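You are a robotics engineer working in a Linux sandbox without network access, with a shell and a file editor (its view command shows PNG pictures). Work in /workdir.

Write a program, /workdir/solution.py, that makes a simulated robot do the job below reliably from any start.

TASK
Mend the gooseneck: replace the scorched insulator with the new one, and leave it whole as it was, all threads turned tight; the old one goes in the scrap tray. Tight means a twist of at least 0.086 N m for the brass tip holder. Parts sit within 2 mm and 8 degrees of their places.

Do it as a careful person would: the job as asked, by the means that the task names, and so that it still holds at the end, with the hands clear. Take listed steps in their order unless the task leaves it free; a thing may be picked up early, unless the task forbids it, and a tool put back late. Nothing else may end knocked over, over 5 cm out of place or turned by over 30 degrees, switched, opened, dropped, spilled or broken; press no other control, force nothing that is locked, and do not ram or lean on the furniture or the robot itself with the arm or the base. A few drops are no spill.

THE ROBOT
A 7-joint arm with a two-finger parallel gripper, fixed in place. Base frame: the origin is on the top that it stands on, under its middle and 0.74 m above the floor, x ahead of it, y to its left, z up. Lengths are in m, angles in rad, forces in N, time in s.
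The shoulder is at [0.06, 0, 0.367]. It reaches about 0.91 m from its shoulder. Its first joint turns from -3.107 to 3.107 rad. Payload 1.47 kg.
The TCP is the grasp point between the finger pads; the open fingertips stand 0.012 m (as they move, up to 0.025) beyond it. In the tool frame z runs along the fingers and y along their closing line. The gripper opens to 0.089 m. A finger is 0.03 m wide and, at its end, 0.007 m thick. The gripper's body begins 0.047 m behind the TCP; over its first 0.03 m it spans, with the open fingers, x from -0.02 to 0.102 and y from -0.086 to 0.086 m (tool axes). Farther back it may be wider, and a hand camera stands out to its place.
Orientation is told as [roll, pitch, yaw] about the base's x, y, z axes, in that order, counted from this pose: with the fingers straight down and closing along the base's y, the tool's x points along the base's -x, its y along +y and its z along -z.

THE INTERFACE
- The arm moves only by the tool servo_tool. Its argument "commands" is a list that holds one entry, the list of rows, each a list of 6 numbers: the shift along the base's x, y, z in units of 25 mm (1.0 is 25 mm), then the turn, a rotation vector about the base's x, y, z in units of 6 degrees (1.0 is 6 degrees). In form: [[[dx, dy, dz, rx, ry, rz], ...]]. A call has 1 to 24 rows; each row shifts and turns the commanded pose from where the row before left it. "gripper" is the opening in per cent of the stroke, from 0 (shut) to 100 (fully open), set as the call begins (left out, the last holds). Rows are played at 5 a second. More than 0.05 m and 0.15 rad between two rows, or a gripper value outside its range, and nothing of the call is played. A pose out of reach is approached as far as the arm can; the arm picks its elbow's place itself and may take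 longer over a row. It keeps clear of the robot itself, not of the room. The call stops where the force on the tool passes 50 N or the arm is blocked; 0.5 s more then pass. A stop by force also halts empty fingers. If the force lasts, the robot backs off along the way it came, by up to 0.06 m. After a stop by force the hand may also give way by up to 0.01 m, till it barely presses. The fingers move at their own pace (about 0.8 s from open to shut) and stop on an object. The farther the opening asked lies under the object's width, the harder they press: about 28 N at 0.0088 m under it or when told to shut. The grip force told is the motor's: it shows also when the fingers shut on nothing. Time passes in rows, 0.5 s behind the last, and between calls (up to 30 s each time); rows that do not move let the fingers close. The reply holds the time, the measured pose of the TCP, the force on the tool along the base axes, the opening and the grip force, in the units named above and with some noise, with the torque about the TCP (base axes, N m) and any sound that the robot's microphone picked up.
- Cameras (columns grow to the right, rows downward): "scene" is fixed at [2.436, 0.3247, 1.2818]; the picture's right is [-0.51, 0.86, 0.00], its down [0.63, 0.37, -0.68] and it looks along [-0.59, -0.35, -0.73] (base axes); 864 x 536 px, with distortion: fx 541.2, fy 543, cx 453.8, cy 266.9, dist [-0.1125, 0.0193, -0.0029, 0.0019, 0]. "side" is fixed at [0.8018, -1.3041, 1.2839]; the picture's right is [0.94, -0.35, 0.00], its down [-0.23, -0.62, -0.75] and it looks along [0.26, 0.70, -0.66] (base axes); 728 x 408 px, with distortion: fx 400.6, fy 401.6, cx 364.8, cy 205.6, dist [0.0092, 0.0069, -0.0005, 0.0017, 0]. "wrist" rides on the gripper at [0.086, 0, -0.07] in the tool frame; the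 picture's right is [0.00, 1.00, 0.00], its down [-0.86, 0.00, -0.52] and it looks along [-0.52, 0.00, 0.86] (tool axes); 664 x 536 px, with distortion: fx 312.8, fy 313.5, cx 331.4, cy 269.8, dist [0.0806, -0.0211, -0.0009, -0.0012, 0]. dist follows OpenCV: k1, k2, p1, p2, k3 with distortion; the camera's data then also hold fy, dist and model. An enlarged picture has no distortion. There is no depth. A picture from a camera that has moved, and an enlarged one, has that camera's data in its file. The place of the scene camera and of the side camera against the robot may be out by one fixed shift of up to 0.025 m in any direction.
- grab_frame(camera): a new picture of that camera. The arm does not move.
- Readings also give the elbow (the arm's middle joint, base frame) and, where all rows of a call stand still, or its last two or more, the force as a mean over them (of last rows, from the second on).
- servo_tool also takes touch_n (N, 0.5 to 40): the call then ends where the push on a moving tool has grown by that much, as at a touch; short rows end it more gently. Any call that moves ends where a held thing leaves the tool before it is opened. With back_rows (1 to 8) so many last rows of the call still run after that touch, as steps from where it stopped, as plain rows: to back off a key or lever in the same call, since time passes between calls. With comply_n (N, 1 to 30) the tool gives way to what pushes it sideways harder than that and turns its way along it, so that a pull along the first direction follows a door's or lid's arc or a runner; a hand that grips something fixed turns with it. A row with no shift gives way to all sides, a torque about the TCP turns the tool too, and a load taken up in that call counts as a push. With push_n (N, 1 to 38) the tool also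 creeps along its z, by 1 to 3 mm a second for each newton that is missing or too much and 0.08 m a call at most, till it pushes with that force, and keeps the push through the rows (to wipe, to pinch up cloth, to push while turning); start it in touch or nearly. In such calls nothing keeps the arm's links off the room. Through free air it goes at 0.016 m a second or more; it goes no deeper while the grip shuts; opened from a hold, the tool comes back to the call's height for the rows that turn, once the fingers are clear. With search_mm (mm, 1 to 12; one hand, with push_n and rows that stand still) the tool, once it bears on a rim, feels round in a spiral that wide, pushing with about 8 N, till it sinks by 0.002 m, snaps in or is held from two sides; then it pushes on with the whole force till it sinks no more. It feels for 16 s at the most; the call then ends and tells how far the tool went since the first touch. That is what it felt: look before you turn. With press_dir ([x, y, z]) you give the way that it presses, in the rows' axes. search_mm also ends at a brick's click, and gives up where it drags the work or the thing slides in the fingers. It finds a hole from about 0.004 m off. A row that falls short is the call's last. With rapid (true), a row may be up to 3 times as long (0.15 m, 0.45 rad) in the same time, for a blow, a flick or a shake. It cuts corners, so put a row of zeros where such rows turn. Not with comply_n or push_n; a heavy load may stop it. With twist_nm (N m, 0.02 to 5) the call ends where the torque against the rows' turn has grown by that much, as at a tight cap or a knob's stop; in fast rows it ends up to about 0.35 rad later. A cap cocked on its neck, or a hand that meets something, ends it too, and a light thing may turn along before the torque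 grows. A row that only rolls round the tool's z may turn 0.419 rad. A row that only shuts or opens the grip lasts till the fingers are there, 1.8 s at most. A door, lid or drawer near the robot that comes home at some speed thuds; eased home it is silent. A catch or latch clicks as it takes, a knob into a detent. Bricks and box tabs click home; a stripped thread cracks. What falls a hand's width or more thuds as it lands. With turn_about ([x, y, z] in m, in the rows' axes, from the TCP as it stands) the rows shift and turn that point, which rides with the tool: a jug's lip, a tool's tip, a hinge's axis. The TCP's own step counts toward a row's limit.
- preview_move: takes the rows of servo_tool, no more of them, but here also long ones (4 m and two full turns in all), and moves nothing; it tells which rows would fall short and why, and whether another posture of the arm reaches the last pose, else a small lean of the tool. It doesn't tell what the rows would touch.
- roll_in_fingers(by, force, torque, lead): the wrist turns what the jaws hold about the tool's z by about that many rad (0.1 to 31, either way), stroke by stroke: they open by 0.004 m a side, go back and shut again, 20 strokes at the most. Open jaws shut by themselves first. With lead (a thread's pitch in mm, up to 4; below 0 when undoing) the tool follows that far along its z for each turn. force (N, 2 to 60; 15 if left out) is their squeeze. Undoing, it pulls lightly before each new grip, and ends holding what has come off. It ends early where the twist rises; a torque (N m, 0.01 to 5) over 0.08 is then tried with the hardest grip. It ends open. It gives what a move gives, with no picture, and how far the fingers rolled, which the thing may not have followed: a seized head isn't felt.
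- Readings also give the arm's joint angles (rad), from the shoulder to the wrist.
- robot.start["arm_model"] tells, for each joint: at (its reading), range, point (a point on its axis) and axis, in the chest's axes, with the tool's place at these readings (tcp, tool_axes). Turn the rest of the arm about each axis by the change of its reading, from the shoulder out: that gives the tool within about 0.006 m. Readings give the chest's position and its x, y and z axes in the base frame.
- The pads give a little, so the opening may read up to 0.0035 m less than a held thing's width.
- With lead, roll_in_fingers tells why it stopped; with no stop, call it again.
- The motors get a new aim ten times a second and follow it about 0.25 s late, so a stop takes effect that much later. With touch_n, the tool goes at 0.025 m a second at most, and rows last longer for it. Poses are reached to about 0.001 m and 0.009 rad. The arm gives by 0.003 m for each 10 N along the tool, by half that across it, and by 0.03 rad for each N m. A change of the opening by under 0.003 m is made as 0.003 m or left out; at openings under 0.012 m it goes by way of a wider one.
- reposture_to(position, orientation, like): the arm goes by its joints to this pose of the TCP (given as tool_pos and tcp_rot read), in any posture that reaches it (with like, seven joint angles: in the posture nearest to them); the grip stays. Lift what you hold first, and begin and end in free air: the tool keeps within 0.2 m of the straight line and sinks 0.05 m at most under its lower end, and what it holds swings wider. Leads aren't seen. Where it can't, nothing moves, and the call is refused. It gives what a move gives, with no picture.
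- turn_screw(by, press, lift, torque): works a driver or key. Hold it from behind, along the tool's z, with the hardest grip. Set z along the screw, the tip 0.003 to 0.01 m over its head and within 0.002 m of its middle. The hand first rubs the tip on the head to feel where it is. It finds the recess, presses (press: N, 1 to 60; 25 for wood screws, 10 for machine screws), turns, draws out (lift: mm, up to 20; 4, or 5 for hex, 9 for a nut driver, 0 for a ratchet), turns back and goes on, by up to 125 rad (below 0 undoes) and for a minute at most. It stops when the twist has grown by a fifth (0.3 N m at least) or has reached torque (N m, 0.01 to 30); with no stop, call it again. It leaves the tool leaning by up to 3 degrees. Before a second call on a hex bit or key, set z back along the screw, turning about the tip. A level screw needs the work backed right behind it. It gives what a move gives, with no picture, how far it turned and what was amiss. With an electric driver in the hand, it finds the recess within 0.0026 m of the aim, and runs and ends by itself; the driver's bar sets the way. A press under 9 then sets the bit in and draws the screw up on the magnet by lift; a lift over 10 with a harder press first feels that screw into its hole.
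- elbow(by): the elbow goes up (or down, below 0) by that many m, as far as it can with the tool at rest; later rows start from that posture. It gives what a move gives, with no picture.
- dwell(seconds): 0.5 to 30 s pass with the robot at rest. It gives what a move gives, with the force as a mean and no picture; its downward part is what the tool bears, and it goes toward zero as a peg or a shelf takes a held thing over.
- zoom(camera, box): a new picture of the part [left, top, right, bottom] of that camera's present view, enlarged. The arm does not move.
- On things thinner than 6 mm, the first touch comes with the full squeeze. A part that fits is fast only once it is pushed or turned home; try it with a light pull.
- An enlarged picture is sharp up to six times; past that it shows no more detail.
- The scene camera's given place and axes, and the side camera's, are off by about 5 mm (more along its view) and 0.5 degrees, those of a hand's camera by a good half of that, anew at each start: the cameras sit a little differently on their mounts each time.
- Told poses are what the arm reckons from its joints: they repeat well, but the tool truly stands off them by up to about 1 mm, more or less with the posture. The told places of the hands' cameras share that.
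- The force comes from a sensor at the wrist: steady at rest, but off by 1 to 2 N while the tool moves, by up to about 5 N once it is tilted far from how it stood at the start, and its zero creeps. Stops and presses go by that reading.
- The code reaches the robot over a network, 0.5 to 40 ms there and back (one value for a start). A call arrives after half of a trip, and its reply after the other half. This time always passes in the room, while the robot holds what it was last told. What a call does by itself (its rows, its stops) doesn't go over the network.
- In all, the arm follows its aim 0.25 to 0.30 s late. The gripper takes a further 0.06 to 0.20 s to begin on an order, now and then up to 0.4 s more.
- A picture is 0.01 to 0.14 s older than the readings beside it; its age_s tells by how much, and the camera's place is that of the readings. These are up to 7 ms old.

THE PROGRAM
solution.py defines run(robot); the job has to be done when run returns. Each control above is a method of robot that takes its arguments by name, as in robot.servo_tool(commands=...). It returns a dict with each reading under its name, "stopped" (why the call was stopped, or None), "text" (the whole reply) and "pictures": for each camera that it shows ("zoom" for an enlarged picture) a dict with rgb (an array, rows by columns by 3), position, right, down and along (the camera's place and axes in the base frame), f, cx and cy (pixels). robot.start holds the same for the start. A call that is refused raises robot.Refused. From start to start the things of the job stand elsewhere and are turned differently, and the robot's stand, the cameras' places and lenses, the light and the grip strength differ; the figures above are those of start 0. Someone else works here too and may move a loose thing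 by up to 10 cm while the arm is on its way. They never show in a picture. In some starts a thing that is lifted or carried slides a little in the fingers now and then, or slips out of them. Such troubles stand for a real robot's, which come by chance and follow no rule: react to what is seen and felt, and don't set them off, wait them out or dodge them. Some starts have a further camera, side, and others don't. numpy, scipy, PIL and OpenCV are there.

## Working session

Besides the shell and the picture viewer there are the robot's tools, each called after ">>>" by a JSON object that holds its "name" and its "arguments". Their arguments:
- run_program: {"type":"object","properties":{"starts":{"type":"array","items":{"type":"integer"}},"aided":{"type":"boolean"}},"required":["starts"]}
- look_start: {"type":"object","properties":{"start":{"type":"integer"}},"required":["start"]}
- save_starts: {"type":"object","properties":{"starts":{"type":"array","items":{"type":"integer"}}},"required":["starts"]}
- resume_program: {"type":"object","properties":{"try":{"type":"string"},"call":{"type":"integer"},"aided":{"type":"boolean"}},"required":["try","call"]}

Start 0 reads:
t: 0.0
tool_pos: [0.4181, -0.1258, 0.3489]
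tcp_rot: [0.0, 0.0, 0.002]
ft_force: [0.0, 0.0, 0.0]
ft_torque: [0.0, 0.0, 0.0]
finger_gap: 0.0888
gripper_force: 0.0
joint angles: [-0.763, -0.344, 0.379, 2.297, 0.136, 1.168, 2.684]
elbow: [0.035, 0.0499, 0.6591]
chest position: [-0.0001, 0.0001, 0.3671]
chest axes: [[1.0, 0.0002, 0.0], [-0.0002, 1.0, 0.0], [0.0, 0.0, 1.0]]
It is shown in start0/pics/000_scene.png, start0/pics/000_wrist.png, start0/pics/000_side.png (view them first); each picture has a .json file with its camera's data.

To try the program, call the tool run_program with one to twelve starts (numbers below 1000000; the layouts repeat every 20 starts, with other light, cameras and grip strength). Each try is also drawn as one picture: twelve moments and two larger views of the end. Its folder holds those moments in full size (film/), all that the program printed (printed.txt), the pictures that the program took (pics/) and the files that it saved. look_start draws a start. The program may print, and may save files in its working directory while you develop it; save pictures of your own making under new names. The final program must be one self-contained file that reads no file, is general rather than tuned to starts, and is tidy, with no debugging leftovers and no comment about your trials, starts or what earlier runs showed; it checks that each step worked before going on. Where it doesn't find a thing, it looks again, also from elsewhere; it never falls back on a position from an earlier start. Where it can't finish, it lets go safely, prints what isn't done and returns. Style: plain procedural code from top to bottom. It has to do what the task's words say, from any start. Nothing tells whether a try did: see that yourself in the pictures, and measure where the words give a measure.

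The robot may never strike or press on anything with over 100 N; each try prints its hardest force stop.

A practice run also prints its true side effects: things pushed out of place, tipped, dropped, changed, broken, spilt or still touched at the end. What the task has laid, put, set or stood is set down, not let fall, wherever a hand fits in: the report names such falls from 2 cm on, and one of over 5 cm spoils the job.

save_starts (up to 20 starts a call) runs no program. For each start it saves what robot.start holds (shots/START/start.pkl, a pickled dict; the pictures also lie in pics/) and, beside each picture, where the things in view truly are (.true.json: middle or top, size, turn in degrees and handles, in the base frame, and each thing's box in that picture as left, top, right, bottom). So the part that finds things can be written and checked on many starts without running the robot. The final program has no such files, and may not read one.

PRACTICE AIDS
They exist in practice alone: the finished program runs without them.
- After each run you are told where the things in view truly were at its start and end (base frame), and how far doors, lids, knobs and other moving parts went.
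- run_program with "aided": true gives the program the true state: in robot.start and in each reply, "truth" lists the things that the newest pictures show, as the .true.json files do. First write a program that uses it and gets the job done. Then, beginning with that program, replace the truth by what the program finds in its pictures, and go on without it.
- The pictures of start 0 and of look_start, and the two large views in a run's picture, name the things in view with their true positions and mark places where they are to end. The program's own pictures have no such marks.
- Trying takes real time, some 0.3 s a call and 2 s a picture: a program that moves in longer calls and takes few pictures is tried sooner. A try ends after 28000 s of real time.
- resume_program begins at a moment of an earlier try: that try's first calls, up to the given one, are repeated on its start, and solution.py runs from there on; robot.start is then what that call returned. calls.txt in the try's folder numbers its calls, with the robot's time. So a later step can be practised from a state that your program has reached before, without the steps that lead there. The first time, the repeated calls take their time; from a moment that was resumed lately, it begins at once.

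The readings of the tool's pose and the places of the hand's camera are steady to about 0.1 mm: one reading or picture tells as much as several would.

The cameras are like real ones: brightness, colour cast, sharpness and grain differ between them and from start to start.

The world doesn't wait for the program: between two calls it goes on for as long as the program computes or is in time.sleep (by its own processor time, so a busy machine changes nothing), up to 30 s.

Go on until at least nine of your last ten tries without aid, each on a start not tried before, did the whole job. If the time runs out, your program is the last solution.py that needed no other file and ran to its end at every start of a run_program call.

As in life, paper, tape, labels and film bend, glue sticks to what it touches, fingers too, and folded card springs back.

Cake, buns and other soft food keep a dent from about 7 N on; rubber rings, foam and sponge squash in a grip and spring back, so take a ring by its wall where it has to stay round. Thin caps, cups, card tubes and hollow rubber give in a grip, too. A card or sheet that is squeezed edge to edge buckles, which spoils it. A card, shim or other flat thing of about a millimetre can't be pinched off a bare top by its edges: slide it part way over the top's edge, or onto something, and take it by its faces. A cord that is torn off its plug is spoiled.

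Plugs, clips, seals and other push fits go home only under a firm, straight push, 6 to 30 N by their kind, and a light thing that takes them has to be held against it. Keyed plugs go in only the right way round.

```bash
cd /workdir; ls -laR . | head -50; for f in start0/pics/*.json; do echo $f; cat $f; echo; done; nproc; free -g; python3 -c "import cv2, scipy, numpy; print(cv2.__version__, scipy.__version__, numpy.__version__)"
```

```text
.:
total 16
drwxr-xr-x  4 agent agent 4096 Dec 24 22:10 .
drwxr-xr-x 22 root  root  4096 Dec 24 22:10 ..
drwxr-xr-x  2 agent agent 4096 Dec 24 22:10 pics
drwxr-xr-x  3 agent agent 4096 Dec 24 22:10 start0

./pics:
total 8
drwxr-xr-x 2 agent agent 4096 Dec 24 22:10 .
drwxr-xr-x 4 agent agent 4096 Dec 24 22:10 ..

./start0:
total 12
drwxr-xr-x 3 agent agent 4096 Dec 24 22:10 .
drwxr-xr-x 4 agent agent 4096 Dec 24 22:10 ..
drwxr-xr-x 2 agent agent 4096 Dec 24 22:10 pics

./start0/pics:
total 1424
drwxr-xr-x 2 agent agent   4096 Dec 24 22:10 .
drwxr-xr-x 3 agent agent   4096 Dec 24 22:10 ..
-rw-r--r-- 1 agent agent    275 Jan  1  1970 000_scene.json
-rw-r--r-- 1 agent agent 638914 Jan  1  1970 000_scene.png
-rw-r--r-- 1 agent agent    277 Jan  1  1970 000_side.json
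-rw-r--r-- 1 agent agent 389626 Jan  1  1970 000_side.png
-rw-r--r-- 1 agent agent    276 Jan  1  1970 000_wrist.json
-rw-r--r-- 1 agent agent 404563 Jan  1  1970 000_wrist.png
start0/pics/000_scene.json
{"position": [2.436, 0.3247, 1.2818], "right": [-0.5127, 0.8586, 0.0], "down": [0.6279, 0.3749, -0.682], "along": [-0.5856, -0.3497, -0.7313], "f": 541.2, "cx": 453.8, "cy": 266.9, "fy": 543.0, "dist": [-0.1125, 0.0193, -0.0029, 0.0019, 0], "model": "radial", "age_s": 0.087}
start0/pics/000_side.json
{"position": [0.8018, -1.3041, 1.2839], "right": [0.9362, -0.3515, 0.0], "down": [-0.2315, -0.6165, -0.7525], "along": [0.2645, 0.7045, -0.6586], "f": 400.6, "cx": 364.8, "cy": 205.6, "fy": 401.6, "dist": [0.0092, 0.0069, -0.0005, 0.0017, 0], "model": "radial", "age_s": 0.088}
start0/pics/000_wrist.json
{"position": [0.3315, -0.126, 0.4185], "right": [-0.0015, 1.0, -0.0003], "down": [0.8555, 0.0014, 0.5178], "along": [0.5178, 0.0006, -0.8555], "f": 312.8, "cx": 331.4, "cy": 269.8, "fy": 313.5, "dist": [0.0806, -0.0211, -0.0009, -0.0012, 0], "model": "radial", "age_s": 0.039}
2
               total        used        free      shared  buff/cache   available
Mem:               3           0           3           0           0           3
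Swap:              0           0           0
4.12.0 1.16.1 2.3.5
```

View /workdir/start0/pics/000_scene.png

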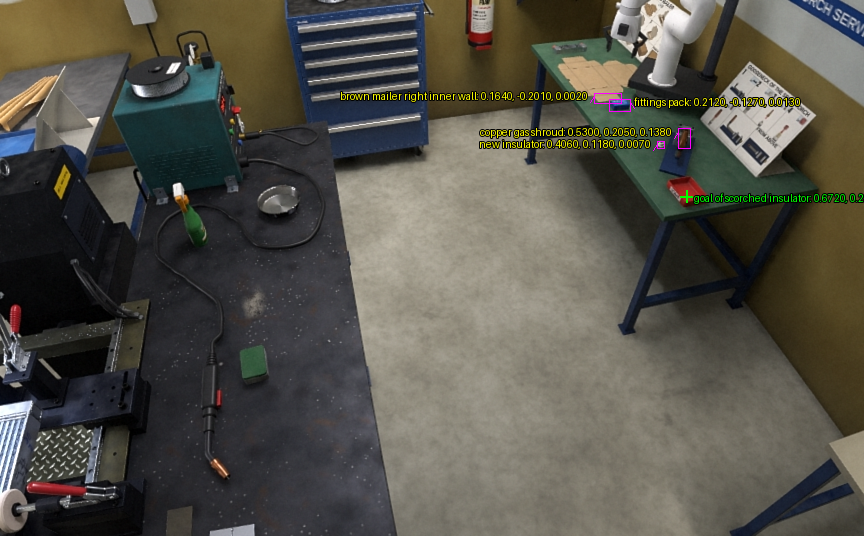

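View /workdir/start0/pics/000_wrist.png

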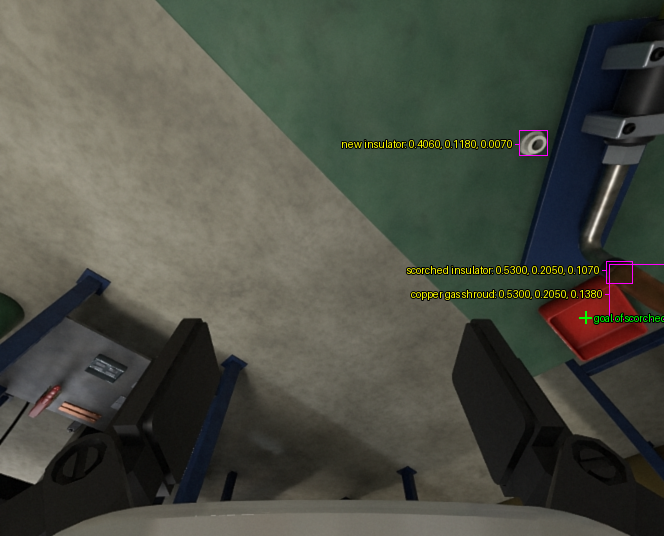

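View /workdir/start0/pics/000_side.png

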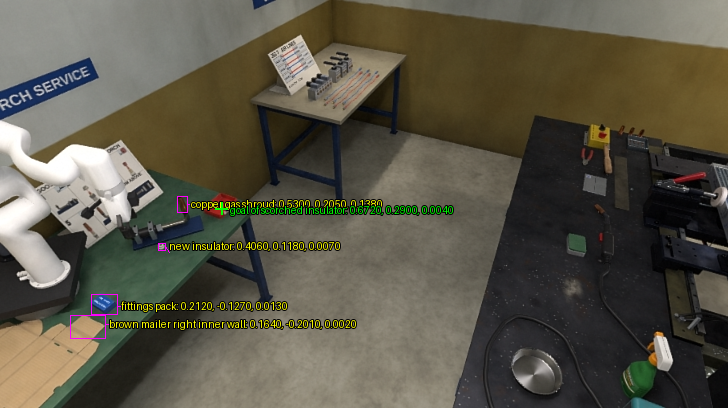

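>>> {"name": "save_starts", "arguments": {"starts": [0,1,2,3,4,5,6,7,8,9,10,11,12,13,14,15,16,17,18,19]}}

```text
shots/0: start.pkl, pics/000_scene.true.json, pics/000_wrist.true.json, pics/000_side.true.json
shots/1: start.pkl, pics/000_scene.true.json, pics/000_wrist.true.json, pics/000_side.true.json
shots/2: start.pkl, pics/000_scene.true.json, pics/000_wrist.true.json, pics/000_side.true.json
shots/3: start.pkl, pics/000_scene.true.json, pics/000_wrist.true.json, pics/000_side.true.json
shots/4: start.pkl, pics/000_scene.true.json, pics/000_wrist.true.json, pics/000_side.true.json
shots/5: start.pkl, pics/000_scene.true.json, pics/000_wrist.true.json, pics/000_side.true.json
shots/6: start.pkl, pics/000_scene.true.json, pics/000_wrist.true.json, pics/000_side.true.json
shots/7: start.pkl, pics/000_scene.true.json, pics/000_wrist.true.json, pics/000_side.true.json
shots/8: start.pkl, pics/000_scene.true.json, pics/000_wrist.true.json, pics/000_side.true.json
shots/9: start.pkl, pics/000_scene.true.json, pics/000_wrist.true.json, pics/000_side.true.json
shots/10: start.pkl, pics/000_scene.true.json, pics/000_wrist.true.json, pics/000_side.true.json
shots/11: start.pkl, pics/000_scene.true.json, pics/000_wrist.true.json, pics/000_side.true.json
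shots/12: start.pkl, pics/000_scene.true.json, pics/000_wrist.true.json, pics/000_side.true.json
shots/13: start.pkl, pics/000_scene.true.json, pics/000_wrist.true.json, pics/000_side.true.json
shots/14: start.pkl, pics/000_scene.true.json, pics/000_wrist.true.json, pics/000_side.true.json
shots/15: start.pkl, pics/000_scene.true.json, pics/000_wrist.true.json, pics/000_side.true.json
shots/16: start.pkl, pics/000_scene.true.json, pics/000_wrist.true.json, pics/000_side.true.json
shots/17: start.pkl, pics/000_scene.true.json, pics/000_wrist.true.json, pics/000_side.true.json
shots/18: start.pkl, pics/000_scene.true.json, pics/000_wrist.true.json, pics/000_side.true.json
shots/19: start.pkl, pics/000_scene.true.json, pics/000_wrist.true.json, pics/000_side.true.json
```

```bash
cd /workdir; ls shots/0/pics; for f in shots/0/pics/*.true.json; do echo $f; cat $f; echo; done; python3 -c "
import pickle
d=pickle.load(open('shots/0/start.pkl','rb'))
for k,v in d.items():
    if k=='pictures':
        for c,p in v.items(): print(c,{a:(b if a!='rgb' else b.shape) for a,b in p.items()})
    else: print(k,repr(v))
"
```

```text
000_scene.json
000_scene.png
000_scene.true.json
000_side.json
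000_side.png
000_side.true.json
000_wrist.json
000_wrist.png
000_wrist.true.json
shots/0/pics/000_scene.true.json
{"time_s": 0.0, "things": [{"name": "new insulator", "centre": [0.406, 0.118, 0.007], "size": [0.027, 0.026, 0.014], "yaw": -152.0, "tilt": 0, "foot_top_z": [0.0, 0.014], "box": [657, 141, 664, 148]}, {"name": "copper gas shroud", "centre": [0.53, 0.205, 0.138], "size": [0.027, 0.027, 0.068], "yaw": -175.0, "tilt": 0, "foot_top_z": [0.104, 0.172], "box": [678, 128, 690, 148]}, {"name": "scorched insulator", "centre": [0.53, 0.205, 0.107], "size": [0.027, 0.026, 0.014], "yaw": -175.0, "tilt": 0, "foot_top_z": [0.1, 0.114]}, {"name": "scrap tray", "top": [0.672, 0.29, 0.004], "size": [0.12, 0.09], "yaw": 45.0}, {"name": "fittings pack", "centre": [0.212, -0.127, 0.013], "size": [0.075, 0.045, 0.026], "yaw": 131.0, "tilt": 0, "foot_top_z": [0.0, 0.026], "box": [609, 99, 630, 111]}, {"name": "brown mailer right inner wall", "centre": [0.164, -0.201, 0.002], "handles": [[0.177, -0.188, 0.002]], "moves": "turns", "axis": [0.71, -0.71, 0.0], "pivot": [0.146, -0.219, 0.002], "now": 0.0, "shut_open": [90.0, 0.0], "box": [594, 93, 621, 103]}]}
shots/0/pics/000_side.true.json
{"time_s": 0.0, "things": [{"name": "new insulator", "centre": [0.406, 0.118, 0.007], "size": [0.027, 0.026, 0.014], "yaw": -152.0, "tilt": 0, "foot_top_z": [0.0, 0.014], "box": [158, 243, 165, 250]}, {"name": "copper gas shroud", "centre": [0.53, 0.205, 0.138], "size": [0.027, 0.027, 0.068], "yaw": -175.0, "tilt": 0, "foot_top_z": [0.104, 0.172], "box": [177, 196, 187, 212]}, {"name": "scorched insulator", "centre": [0.53, 0.205, 0.107], "size": [0.027, 0.026, 0.014], "yaw": -175.0, "tilt": 0, "foot_top_z": [0.1, 0.114]}, {"name": "scrap tray", "top": [0.672, 0.29, 0.004], "size": [0.12, 0.09], "yaw":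 45.0}, {"name": "fittings pack", "centre": [0.212, -0.127, 0.013], "size": [0.075, 0.045, 0.026], "yaw": 131.0, "tilt": 0, "foot_top_z": [0.0, 0.026], "box": [91, 294, 117, 314]}, {"name": "brown mailer right inner wall", "centre": [0.164, -0.201, 0.002], "handles": [[0.177, -0.188, 0.002]], "moves": "turns", "axis": [0.71, -0.71, 0.0], "pivot": [0.146, -0.219, 0.002], "now": 0.0, "shut_open": [90.0, 0.0], "box": [70, 315, 105, 338]}]}
shots/0/pics/000_wrist.true.json
{"time_s": 0.0, "things": [{"name": "new insulator", "centre": [0.406, 0.118, 0.007], "size": [0.027, 0.026, 0.014], "yaw": -152.0, "tilt": 0, "foot_top_z": [0.0, 0.014], "box": [519, 130, 547, 155]}, {"name": "copper gas shroud", "centre": [0.53, 0.205, 0.138], "size": [0.027, 0.027, 0.068], "yaw": -175.0, "tilt": 0, "foot_top_z": [0.104, 0.172], "box": [609, 264, 669, 319]}, {"name": "scorched insulator", "centre": [0.53, 0.205, 0.107], "size": [0.027, 0.026, 0.014], "yaw": -175.0, "tilt": 0, "foot_top_z": [0.1, 0.114], "box": [606, 261, 632, 283]}, {"name": "scrap tray", "top": [0.672, 0.29, 0.004], "size": [0.12, 0.09], "yaw": 45.0}, {"name": "fittings pack", "centre": [0.212, -0.127, 0.013], "size": [0.075, 0.045, 0.026], "yaw": 131.0, "tilt": 0, "foot_top_z": [0.0, 0.026]}, {"name": "brown mailer right inner wall", "centre": [0.164, -0.201, 0.002], "handles": [[0.177, -0.188, 0.002]], "moves": "turns", "axis": [0.71, -0.71, 0.0], "pivot": [0.146, -0.219, 0.002], "now": 0.0, "shut_open": [90.0, 0.0]}]}
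stopped None
text 't: 0.0\ntool_pos: [0.4181, -0.1258, 0.3489]\ntcp_rot: [0.0, 0.0, 0.002]\nft_force: [0.0, 0.0, 0.0]\nft_torque: [0.0, 0.0, 0.0]\nfinger_gap: 0.0888\ngripper_force: 0.0\njoint angles: [-0.763, -0.344, 0.379, 2.297, 0.136, 1.168, 2.684]\nelbow: [0.035, 0.0499, 0.6591]\nchest position: [-0.0001, 0.0001, 0.3671]\nchest axes: [[1.0, 0.0002, 0.0], [-0.0002, 1.0, 0.0], [0.0, 0.0, 1.0]]'
t 0.0
tool_pos [0.4181, -0.1258, 0.3489]
tcp_rot [0.0, 0.0, 0.002]
ft_force [0.0, 0.0, 0.0]
ft_torque [0.0, 0.0, 0.0]
finger_gap 0.0888
gripper_force 0.0
joint angles [-0.763, -0.344, 0.379, 2.297, 0.136, 1.168, 2.684]
elbow [0.035, 0.0499, 0.6591]
chest position [-0.0001, 0.0001, 0.3671]
chest axes [[1.0, 0.0002, 0.0], [-0.0002, 1.0, 0.0], [0.0, 0.0, 1.0]]
scene {'position': array([2.436 , 0.3247, 1.2818]), 'right': array([-0.5127,  0.8586,  0.    ]), 'down': array([ 0.6279,  0.3749, -0.682 ]), 'along': array([-0.5856, -0.3497, -0.7313]), 'f': 541.2, 'cx': 453.8, 'cy': 266.9, 'fy': 543.0, 'dist': array([-0.1125,  0.0193, -0.0029,  0.0019,  0.    ]), 'model': 'radial', 'age_s': 0.087, 'rgb': (536, 864, 3)}
wrist {'position': array([ 0.3315, -0.126 ,  0.4185]), 'right': array([-1.5e-03,  1.0e+00, -3.0e-04]), 'down': array([0.8555, 0.0014, 0.5178]), 'along': array([ 5.178e-01,  6.000e-04, -8.555e-01]), 'f': 312.8, 'cx': 331.4, 'cy': 269.8, 'fy': 313.5, 'dist': array([ 0.0806, -0.0211, -0.0009, -0.0012,  0.    ]), 'model': 'radial', 'age_s': 0.039, 'rgb': (536, 664, 3)}
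side {'position': array([ 0.8018, -1.3041,  1.2839]), 'right': array([ 0.9362, -0.3515,  0.    ]), 'down': array([-0.2315, -0.6165, -0.7525]), 'along': array([ 0.2645,  0.7045, -0.6586]), 'f': 400.6, 'cx': 364.8, 'cy': 205.6, 'fy': 401.6, 'dist': array([ 0.0092,  0.0069, -0.0005,  0.0017,  0.    ]), 'model': 'radial', 'age_s': 0.088, 'rgb': (408, 728, 3)}
arm_model {'at': [-0.76236, -0.34296, 0.37943, 2.29755, 0.13544, 1.16745, 2.68344], 'range': [[-3.05433, 3.05433], [-2.02458, 2.05949], [-3.05433, 3.05433], [-0.05236, 3.15905], [-3.05433, 3.05433], [-1.65806, 3.10669], [-3.05433, 3.05433]], 'point': [[0.06, 0.0, 0.0], [0.06, 0.0, 0.0], [-0.0113, 0.068, 0.276], [0.0354, 0.0504, 0.2924], [0.3498, -0.0924, 0.2286], [0.3498, -0.0924, 0.2286], [0.418, -0.1259, 0.1317]], 'axis': [[0.0, 0.0, 1.0], [0.6906, 0.7232, 0.0], [-0.2432, 0.2322, 0.9418], [0.3892, 0.9127, -0.1246], [0.8256, -0.4056, -0.3923], [0.4409, 0.8976, -0.0003], [0.0001, -0.0004, -1.0]], 'slides': [False, False, False, False, False, False, False], 'tcp': [0.418, -0.126, -0.0181], 'tool_axes': [[-1.0, -0.0016, -0.0001], [-0.0016, 1.0, -0.0004], [0.0001, -0.0004, -1.0]]}
```

```bash
cd /workdir; python3 -c "
import json,pickle,glob
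for s in range(20):
    d=pickle.load(open(f'shots/{s}/start.pkl','rb'))
    th={}
    for f in glob.glob(f'shots/{s}/pics/*.true.json'):
        for t in json.load(open(f))['things']: th[t['name']]=t
    print(s,d['tool_pos'],d['tcp_rot'],d['joint angles'],list(d['pictures']), d['pictures']['scene']['position'], d['pictures']['wrist']['f'],d['pictures']['wrist']['rgb'].shape)
    for n,t in th.items(): print('    ',n,t.get('centre',t.get('top')),t.get('size'),t.get('yaw'))
"
python3 -c "
from PIL import Image
ims=[Image.open(f'/workdir/shots/{s}/pics/000_wrist.png').resize((400,322)) for s in range(20)]
W=Image.new('RGB',(2000,322*4))
for i,m in enumerate(ims): W.paste(m,((i%5)*400,(i//5)*322))
W.save('/workdir/pics/all_wrist.png')
ims=[Image.open(f'/workdir/shots/{s}/pics/000_scene.png').resize((500,310)) for s in range(20)]
W=Image.new('RGB',(2000,310*5))
for i,m in enumerate(ims): W.paste(m,((i%4)*500,(i//4)*310))
W.save('/workdir/pics/all_scene.png')
"
```

```text
0 [0.4181, -0.1258, 0.3489] [0.0, 0.0, 0.002] [-0.763, -0.344, 0.379, 2.297, 0.136, 1.168, 2.684] ['scene', 'wrist', 'side'] [2.436  0.3247 1.2818] 312.8 (536, 664, 3)
     new insulator [0.406, 0.118, 0.007] [0.027, 0.026, 0.014] -152.0
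     copper gas shroud [0.53, 0.205, 0.138] [0.027, 0.027, 0.068] -175.0
     scorched insulator [0.53, 0.205, 0.107] [0.027, 0.026, 0.014] -175.0
     scrap tray [0.672, 0.29, 0.004] [0.12, 0.09] 45.0
     fittings pack [0.212, -0.127, 0.013] [0.075, 0.045, 0.026] 131.0
     brown mailer right inner wall [0.164, -0.201, 0.002] None None
1 [0.0715, 0.3728, 0.383] [0.0, -0.002, 0.002] [1.332, -0.363, 0.18, 2.236, 0.065, 1.264, -1.663] ['scene', 'wrist', 'side'] [1.3363 1.7372 1.5329] 312.8 (536, 664, 3)
     new insulator [0.273, 0.331, 0.007] [0.027, 0.026, 0.014] -73.0
     brass tip holder [0.23, 0.47, 0.142] [0.017, 0.02, 0.056] -130.0
     copper gas shroud [0.23, 0.47, 0.138] [0.027, 0.027, 0.068] -130.0
     scorched insulator [0.23, 0.47, 0.107] [0.027, 0.026, 0.014] -130.0
     scrap tray [0.27, 0.63, 0.004] [0.12, 0.09] 90.0
     leaflet [-0.126, 0.442, 0.133] [0.42, 0.193, 0.265] 89.0
     torch gooseneck [0.166, 0.393, 0.061] [0.3, 0.1, 0.122] -130.0
2 [0.4364, 0.0486, 0.3735] [0.0, 0.0, 0.0] [1.466, -0.787, -1.004, 2.194, -0.644, 1.468, -2.433] ['scene', 'wrist', 'side'] [2.4305 0.4523 1.3247] 312.8 (536, 664, 3)
     new insulator [0.447, 0.18, 0.007] [0.027, 0.026, 0.014] -167.0
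     brass tip holder [0.53, 0.276, 0.142] [0.017, 0.02, 0.056] -175.0
     copper gas shroud [0.53, 0.276, 0.138] [0.027, 0.027, 0.068] -175.0
     scorched insulator [0.53, 0.276, 0.107] [0.027, 0.026, 0.014] -175.0
     scrap tray [0.672, 0.361, 0.004] [0.12, 0.09] 45.0
     torch gooseneck [0.431, 0.267, 0.061] [0.3, 0.1, 0.122] -175.0
     fittings pack [0.212, -0.057, 0.013] [0.075, 0.045, 0.026] 131.0
3 [-0.0352, 0.3813, 0.3479] [-0.002, 0.0, 0.0] [1.702, -0.269, 0.105, 2.258, 0.03, 1.154, -1.353] ['scene', 'wrist', 'side'] [1.4539 1.7629 1.4775] 312.8 (536, 664, 3)
     new insulator [0.37, 0.434, 0.007] [0.027, 0.026, 0.014] -58.0
     copper gas shroud [0.23, 0.52, 0.138] [0.027, 0.027, 0.068] -130.0
     scorched insulator [0.23, 0.52, 0.107] [0.027, 0.026, 0.014] -130.0
     scrap tray [0.27, 0.68, 0.004] [0.12, 0.09] 90.0
     leaflet [-0.105, 0.444, 0.133] [0.42, 0.193, 0.265] 95.0
     torch gooseneck [0.166, 0.443, 0.061] [0.3, 0.1, 0.122] -130.0
4 [-0.0478, 0.5122, 0.3923] [0.0, 0.0, 0.0] [1.662, 0.152, 0.127, 1.669, -0.021, 1.319, -1.349] ['scene', 'wrist', 'side'] [ 1.4776 -0.3291  1.2754] 312.8 (536, 664, 3)
     new insulator [0.201, 0.302, 0.007] [0.027, 0.026, 0.014] -99.0
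     copper gas shroud [0.23, 0.47, 0.138] [0.027, 0.027, 0.068] -130.0
     scorched insulator [0.23, 0.47, 0.107] [0.027, 0.026, 0.014] -130.0
     scrap tray [0.27, 0.63, 0.004] [0.12, 0.09] 90.0
     leaflet [-0.14, 0.441, 0.133] [0.42, 0.193, 0.265] 95.0
     torch gooseneck [0.166, 0.393, 0.061] [0.3, 0.1, 0.122] -130.0
5 [0.0928, 0.4256, 0.3757] [0.0, 0.0, 0.0] [1.306, -0.173, 0.175, 2.084, 0.031, 1.227, -1.674] ['scene', 'wrist', 'side'] [1.4998 1.8332 1.4332] 312.8 (536, 664, 3)
     new insulator [0.287, 0.509, 0.007] [0.027, 0.026, 0.014] -73.0
     brass tip holder [0.18, 0.52, 0.142] [0.017, 0.02, 0.056] -130.0
     copper gas shroud [0.18, 0.52, 0.138] [0.027, 0.027, 0.068] -130.0
     scorched insulator [0.18, 0.52, 0.107] [0.027, 0.026, 0.014] -130.0
     scrap tray [0.22, 0.68, 0.004] [0.12, 0.09] 90.0
     torch gooseneck [0.116, 0.443, 0.061] [0.3, 0.1, 0.122] -130.0
     leaflet [-0.191, 0.522, 0.133] [0.42, 0.193, 0.265] 90.0
6 [0.2153, 0.285, 0.3691] [0.0, -0.003, 0.002] [0.867, -0.534, 0.169, 2.407, 0.087, 1.262, -2.157] ['scene', 'wrist', 'side'] [2.4309 0.685  1.0989] 312.8 (536, 664, 3)
     new insulator [0.352, 0.116, 0.007] [0.027, 0.026, 0.014] -139.0
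     copper gas shroud [0.53, 0.205, 0.138] [0.027, 0.027, 0.068] -175.0
     scorched insulator [0.53, 0.205, 0.107] [0.027, 0.026, 0.014] -175.0
     scrap tray [0.672, 0.29, 0.004] [0.12, 0.09] 45.0
     leaflet [0.244, 0.462, 0.133] [0.42, 0.193, 0.265] 46.0
     torch gooseneck [0.431, 0.196, 0.061] [0.3, 0.1, 0.122] -175.0
7 [0.1672, 0.3183, 0.3488] [0.002, -0.002, 0.0] [1.009, -0.485, 0.204, 2.426, 0.101, 1.192, -1.99] ['scene', 'wrist', 'side'] [-0.0488 -1.1498  1.2555] 312.8 (536, 664, 3)
     new insulator [0.42, 0.052, 0.007] [0.027, 0.026, 0.014] -160.0
     copper gas shroud [0.53, 0.205, 0.138] [0.027, 0.027, 0.068] -175.0
     scorched insulator [0.53, 0.205, 0.107] [0.027, 0.026, 0.014] -175.0
     scrap tray [0.672, 0.29, 0.004] [0.12, 0.09] 45.0
     leaflet [0.27, 0.424, 0.133] [0.42, 0.193, 0.265] 40.0
     torch gooseneck [0.431, 0.196, 0.061] [0.3, 0.1, 0.122] -175.0
8 [-0.1708, 0.4819, 0.3959] [0.0, 0.0, 0.0] [1.913, 0.192, 0.119, 1.609, -0.023, 1.342, -1.108] ['scene', 'wrist', 'side'] [1.2224 2.0703 1.3315] 312.8 (536, 664, 3)
     new insulator [0.22, 0.494, 0.007] [0.027, 0.026, 0.014] -65.0
     copper gas shroud [0.18, 0.57, 0.138] [0.027, 0.027, 0.068] -130.0
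     scorched insulator [0.18, 0.57, 0.107] [0.027, 0.026, 0.014] -130.0
     scrap tray [0.22, 0.73, 0.004] [0.12, 0.09] 90.0
     leaflet [-0.155, 0.528, 0.133] [0.42, 0.193, 0.265] 84.0
9 [0.3433, 0.3102, 0.457] [0.0, 0.0, 0.001] [0.688, -0.195, 0.127, 1.876, 0.024, 1.459, -2.335] ['scene', 'wrist', 'side'] [1.1836 2.0458 1.3121] 312.8 (536, 664, 3)
     new insulator [0.385, 0.463, 0.007] [0.027, 0.026, 0.014] -74.0
     brass tip holder [0.28, 0.47, 0.142] [0.017, 0.02, 0.056] -130.0
     copper gas shroud [0.28, 0.47, 0.138] [0.027, 0.027, 0.068] -130.0
     scorched insulator [0.28, 0.47, 0.107] [0.027, 0.026, 0.014] -130.0
     scrap tray [0.32, 0.63, 0.004] [0.12, 0.09] 90.0
10 [-0.0461, 0.381, 0.404] [0.0, 0.002, -0.002] [1.728, -0.284, 0.099, 2.112, 0.03, 1.314, -1.325] ['scene', 'wrist', 'side'] [0.804  2.0623 1.2783] 312.8 (536, 664, 3)
     new insulator [0.36, 0.402, 0.007] [0.027, 0.026, 0.014] -98.0
     copper gas shroud [0.28, 0.47, 0.138] [0.027, 0.027, 0.068] -130.0
     scorched insulator [0.28, 0.47, 0.107] [0.027, 0.026, 0.014] -130.0
     scrap tray [0.32, 0.63, 0.004] [0.12, 0.09] 90.0
     leaflet [-0.048, 0.485, 0.133] [0.42, 0.193, 0.265] 94.0
11 [0.4468, 0.1927, 0.3854] [0.0, 0.0, 0.0] [1.138, -0.194, -0.621, 2.039, -0.119, 1.262, -2.581] ['scene', 'wrist', 'side'] [2.4598 0.2093 1.3767] 312.8 (536, 664, 3)
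     new insulator [0.473, 0.096, 0.007] [0.027, 0.026, 0.014] -99.0
     brass tip holder [0.53, 0.276, 0.142] [0.017, 0.02, 0.056] -175.0
     copper gas shroud [0.53, 0.276, 0.138] [0.027, 0.027, 0.068] -175.0
     scorched insulator [0.53, 0.276, 0.107] [0.027, 0.026, 0.014] -175.0
     scrap tray [0.672, 0.361, 0.004] [0.12, 0.09] 45.0
     torch gooseneck [0.431, 0.267, 0.061] [0.3, 0.1, 0.122] -175.0
12 [0.4671, 0.2592, 0.4449] [0.0, 0.0, 0.0] [0.456, 0.016, 0.112, 1.686, -0.002, 1.442, -2.574] ['scene', 'wrist', 'side'] [1.7105 0.1496 1.4557] 312.8 (536, 664, 3)
     new insulator [0.3, 0.445, 0.007] [0.027, 0.026, 0.014] -83.0
     copper gas shroud [0.18, 0.57, 0.138] [0.027, 0.027, 0.068] -130.0
     scrap tray [0.22, 0.73, 0.004] [0.12, 0.09] 90.0
13 [-0.0927, 0.354, 0.4042] [0.0, 0.0, 0.0] [1.855, -0.318, 0.106, 2.14, 0.035, 1.318, -1.196] ['scene', 'wrist', 'side'] [1.0783 2.0328 1.3858] 312.8 (536, 664, 3)
     new insulator [0.248, 0.349, 0.007] [0.027, 0.026, 0.014] -121.0
     copper gas shroud [0.23, 0.52, 0.138] [0.027, 0.027, 0.068] -130.0
     scorched insulator [0.23, 0.52, 0.107] [0.027, 0.026, 0.014] -130.0
     scrap tray [0.27, 0.68, 0.004] [0.12, 0.09] 90.0
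     leaflet [-0.149, 0.518, 0.133] [0.42, 0.193, 0.265] 96.0
14 [0.1703, 0.4722, 0.402] [0.0, 0.0, -0.002] [1.248, 0.019, 0.094, 1.805, -0.002, 1.319, -1.798] ['scene', 'wrist', 'side'] [ 1.8088 -0.0242  1.3661] 312.8 (536, 664, 3)
     new insulator [0.371, 0.298, 0.007] [0.027, 0.026, 0.014] -67.0
     brass tip holder [0.28, 0.47, 0.142] [0.017, 0.02, 0.056] -130.0
     copper gas shroud [0.28, 0.47, 0.138] [0.027, 0.027, 0.068] -130.0
     scorched insulator [0.28, 0.47, 0.107] [0.027, 0.026, 0.014] -130.0
     scrap tray [0.32, 0.63, 0.015] [0.13, 0.1, 0.03] 90.0
     torch gooseneck [0.216, 0.393, 0.061] [0.3, 0.1, 0.122] -130.0
     leaflet [-0.074, 0.469, 0.133] [0.42, 0.193, 0.265] 97.0
15 [0.4997, -0.0237, 0.3528] [0.0, 0.0, 0.0] [1.677, -1.012, -1.213, 2.011, -0.92, 1.614, -2.477] ['scene', 'wrist', 'side'] [2.2676 0.9063 1.1086] 312.8 (536, 664, 3)
     new insulator [0.478, 0.18, 0.007] [0.027, 0.026, 0.014] -105.0
     copper gas shroud [0.53, 0.276, 0.138] [0.027, 0.027, 0.068] -175.0
     scorched insulator [0.53, 0.276, 0.107] [0.027, 0.026, 0.014] -175.0
     scrap tray [0.672, 0.361, 0.004] [0.12, 0.09] 45.0
     torch gooseneck [0.431, 0.267, 0.061] [0.3, 0.1, 0.122] -175.0
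     fittings pack [0.212, -0.057, 0.013] [0.075, 0.045, 0.026] 131.0
16 [0.1656, 0.3694, 0.4286] [0.0, 0.0, 0.002] [1.173, -0.323, 0.101, 2.075, 0.031, 1.388, -1.881] ['scene', 'wrist', 'side'] [ 2.3197 -0.0411  1.53  ] 312.8 (536, 664, 3)
     new insulator [0.505, 0.123, 0.007] [0.027, 0.026, 0.014] -125.0
     copper gas shroud [0.53, 0.205, 0.138] [0.027, 0.027, 0.068] -175.0
     scorched insulator [0.53, 0.205, 0.107] [0.027, 0.026, 0.014] -175.0
     scrap tray [0.672, 0.29, 0.004] [0.12, 0.09] 45.0
     leaflet [0.217, 0.426, 0.133] [0.42, 0.193, 0.265] 39.0
17 [0.2134, 0.4634, 0.4563] [0.0, 0.0, 0.0] [1.166, 0.038, 0.087, 1.625, -0.003, 1.478, -1.888] ['scene', 'wrist', 'side'] [2.6281 0.305  1.0807] 312.8 (536, 664, 3)
     new insulator [0.549, 0.127, 0.007] [0.027, 0.026, 0.014] -111.0
     copper gas shroud [0.53, 0.205, 0.138] [0.027, 0.027, 0.068] -175.0
     scrap tray [0.672, 0.29, 0.004] [0.12, 0.09] 45.0
     leaflet [0.228, 0.422, 0.133] [0.42, 0.193, 0.265] 43.0
18 [0.4547, -0.0885, 0.3544] [0.0, 0.0, 0.001] [-1.742, -0.881, 1.133, 2.147, 0.777, 1.499, 2.264] ['scene', 'wrist', 'side'] [2.2098 0.8982 1.164 ] 312.8 (536, 664, 3)
     new insulator [0.358, 0.156, 0.007] [0.027, 0.026, 0.014] -116.0
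     copper gas shroud [0.53, 0.276, 0.138] [0.027, 0.027, 0.068] -175.0
     scorched insulator [0.53, 0.276, 0.107] [0.027, 0.026, 0.014] -175.0
     scrap tray [0.672, 0.361, 0.004] [0.12, 0.09] 45.0
     fittings pack [0.212, -0.057, 0.013] [0.075, 0.045, 0.026] 131.0
19 [0.3629, 0.3083, 0.4349] [0.0, 0.0, 0.002] [0.607, -0.162, 0.169, 1.904, 0.026, 1.398, -2.372] ['scene', 'wrist', 'side'] [2.3385 0.6638 1.1709] 312.8 (536, 664, 3)
     new insulator [0.406, 0.045, 0.007] [0.027, 0.026, 0.014] -150.0
     brass tip holder [0.53, 0.205, 0.142] [0.017, 0.02, 0.056] -175.0
     copper gas shroud [0.53, 0.205, 0.138] [0.027, 0.027, 0.068] -175.0
     scorched insulator [0.53, 0.205, 0.107] [0.027, 0.026, 0.014] -175.0
     scrap tray [0.672, 0.29, 0.004] [0.12, 0.09] 45.0
     leaflet [0.279, 0.411, 0.133] [0.42, 0.193, 0.265] 47.0
     torch gooseneck [0.431, 0.196, 0.061] [0.3, 0.1, 0.122] -175.0
```

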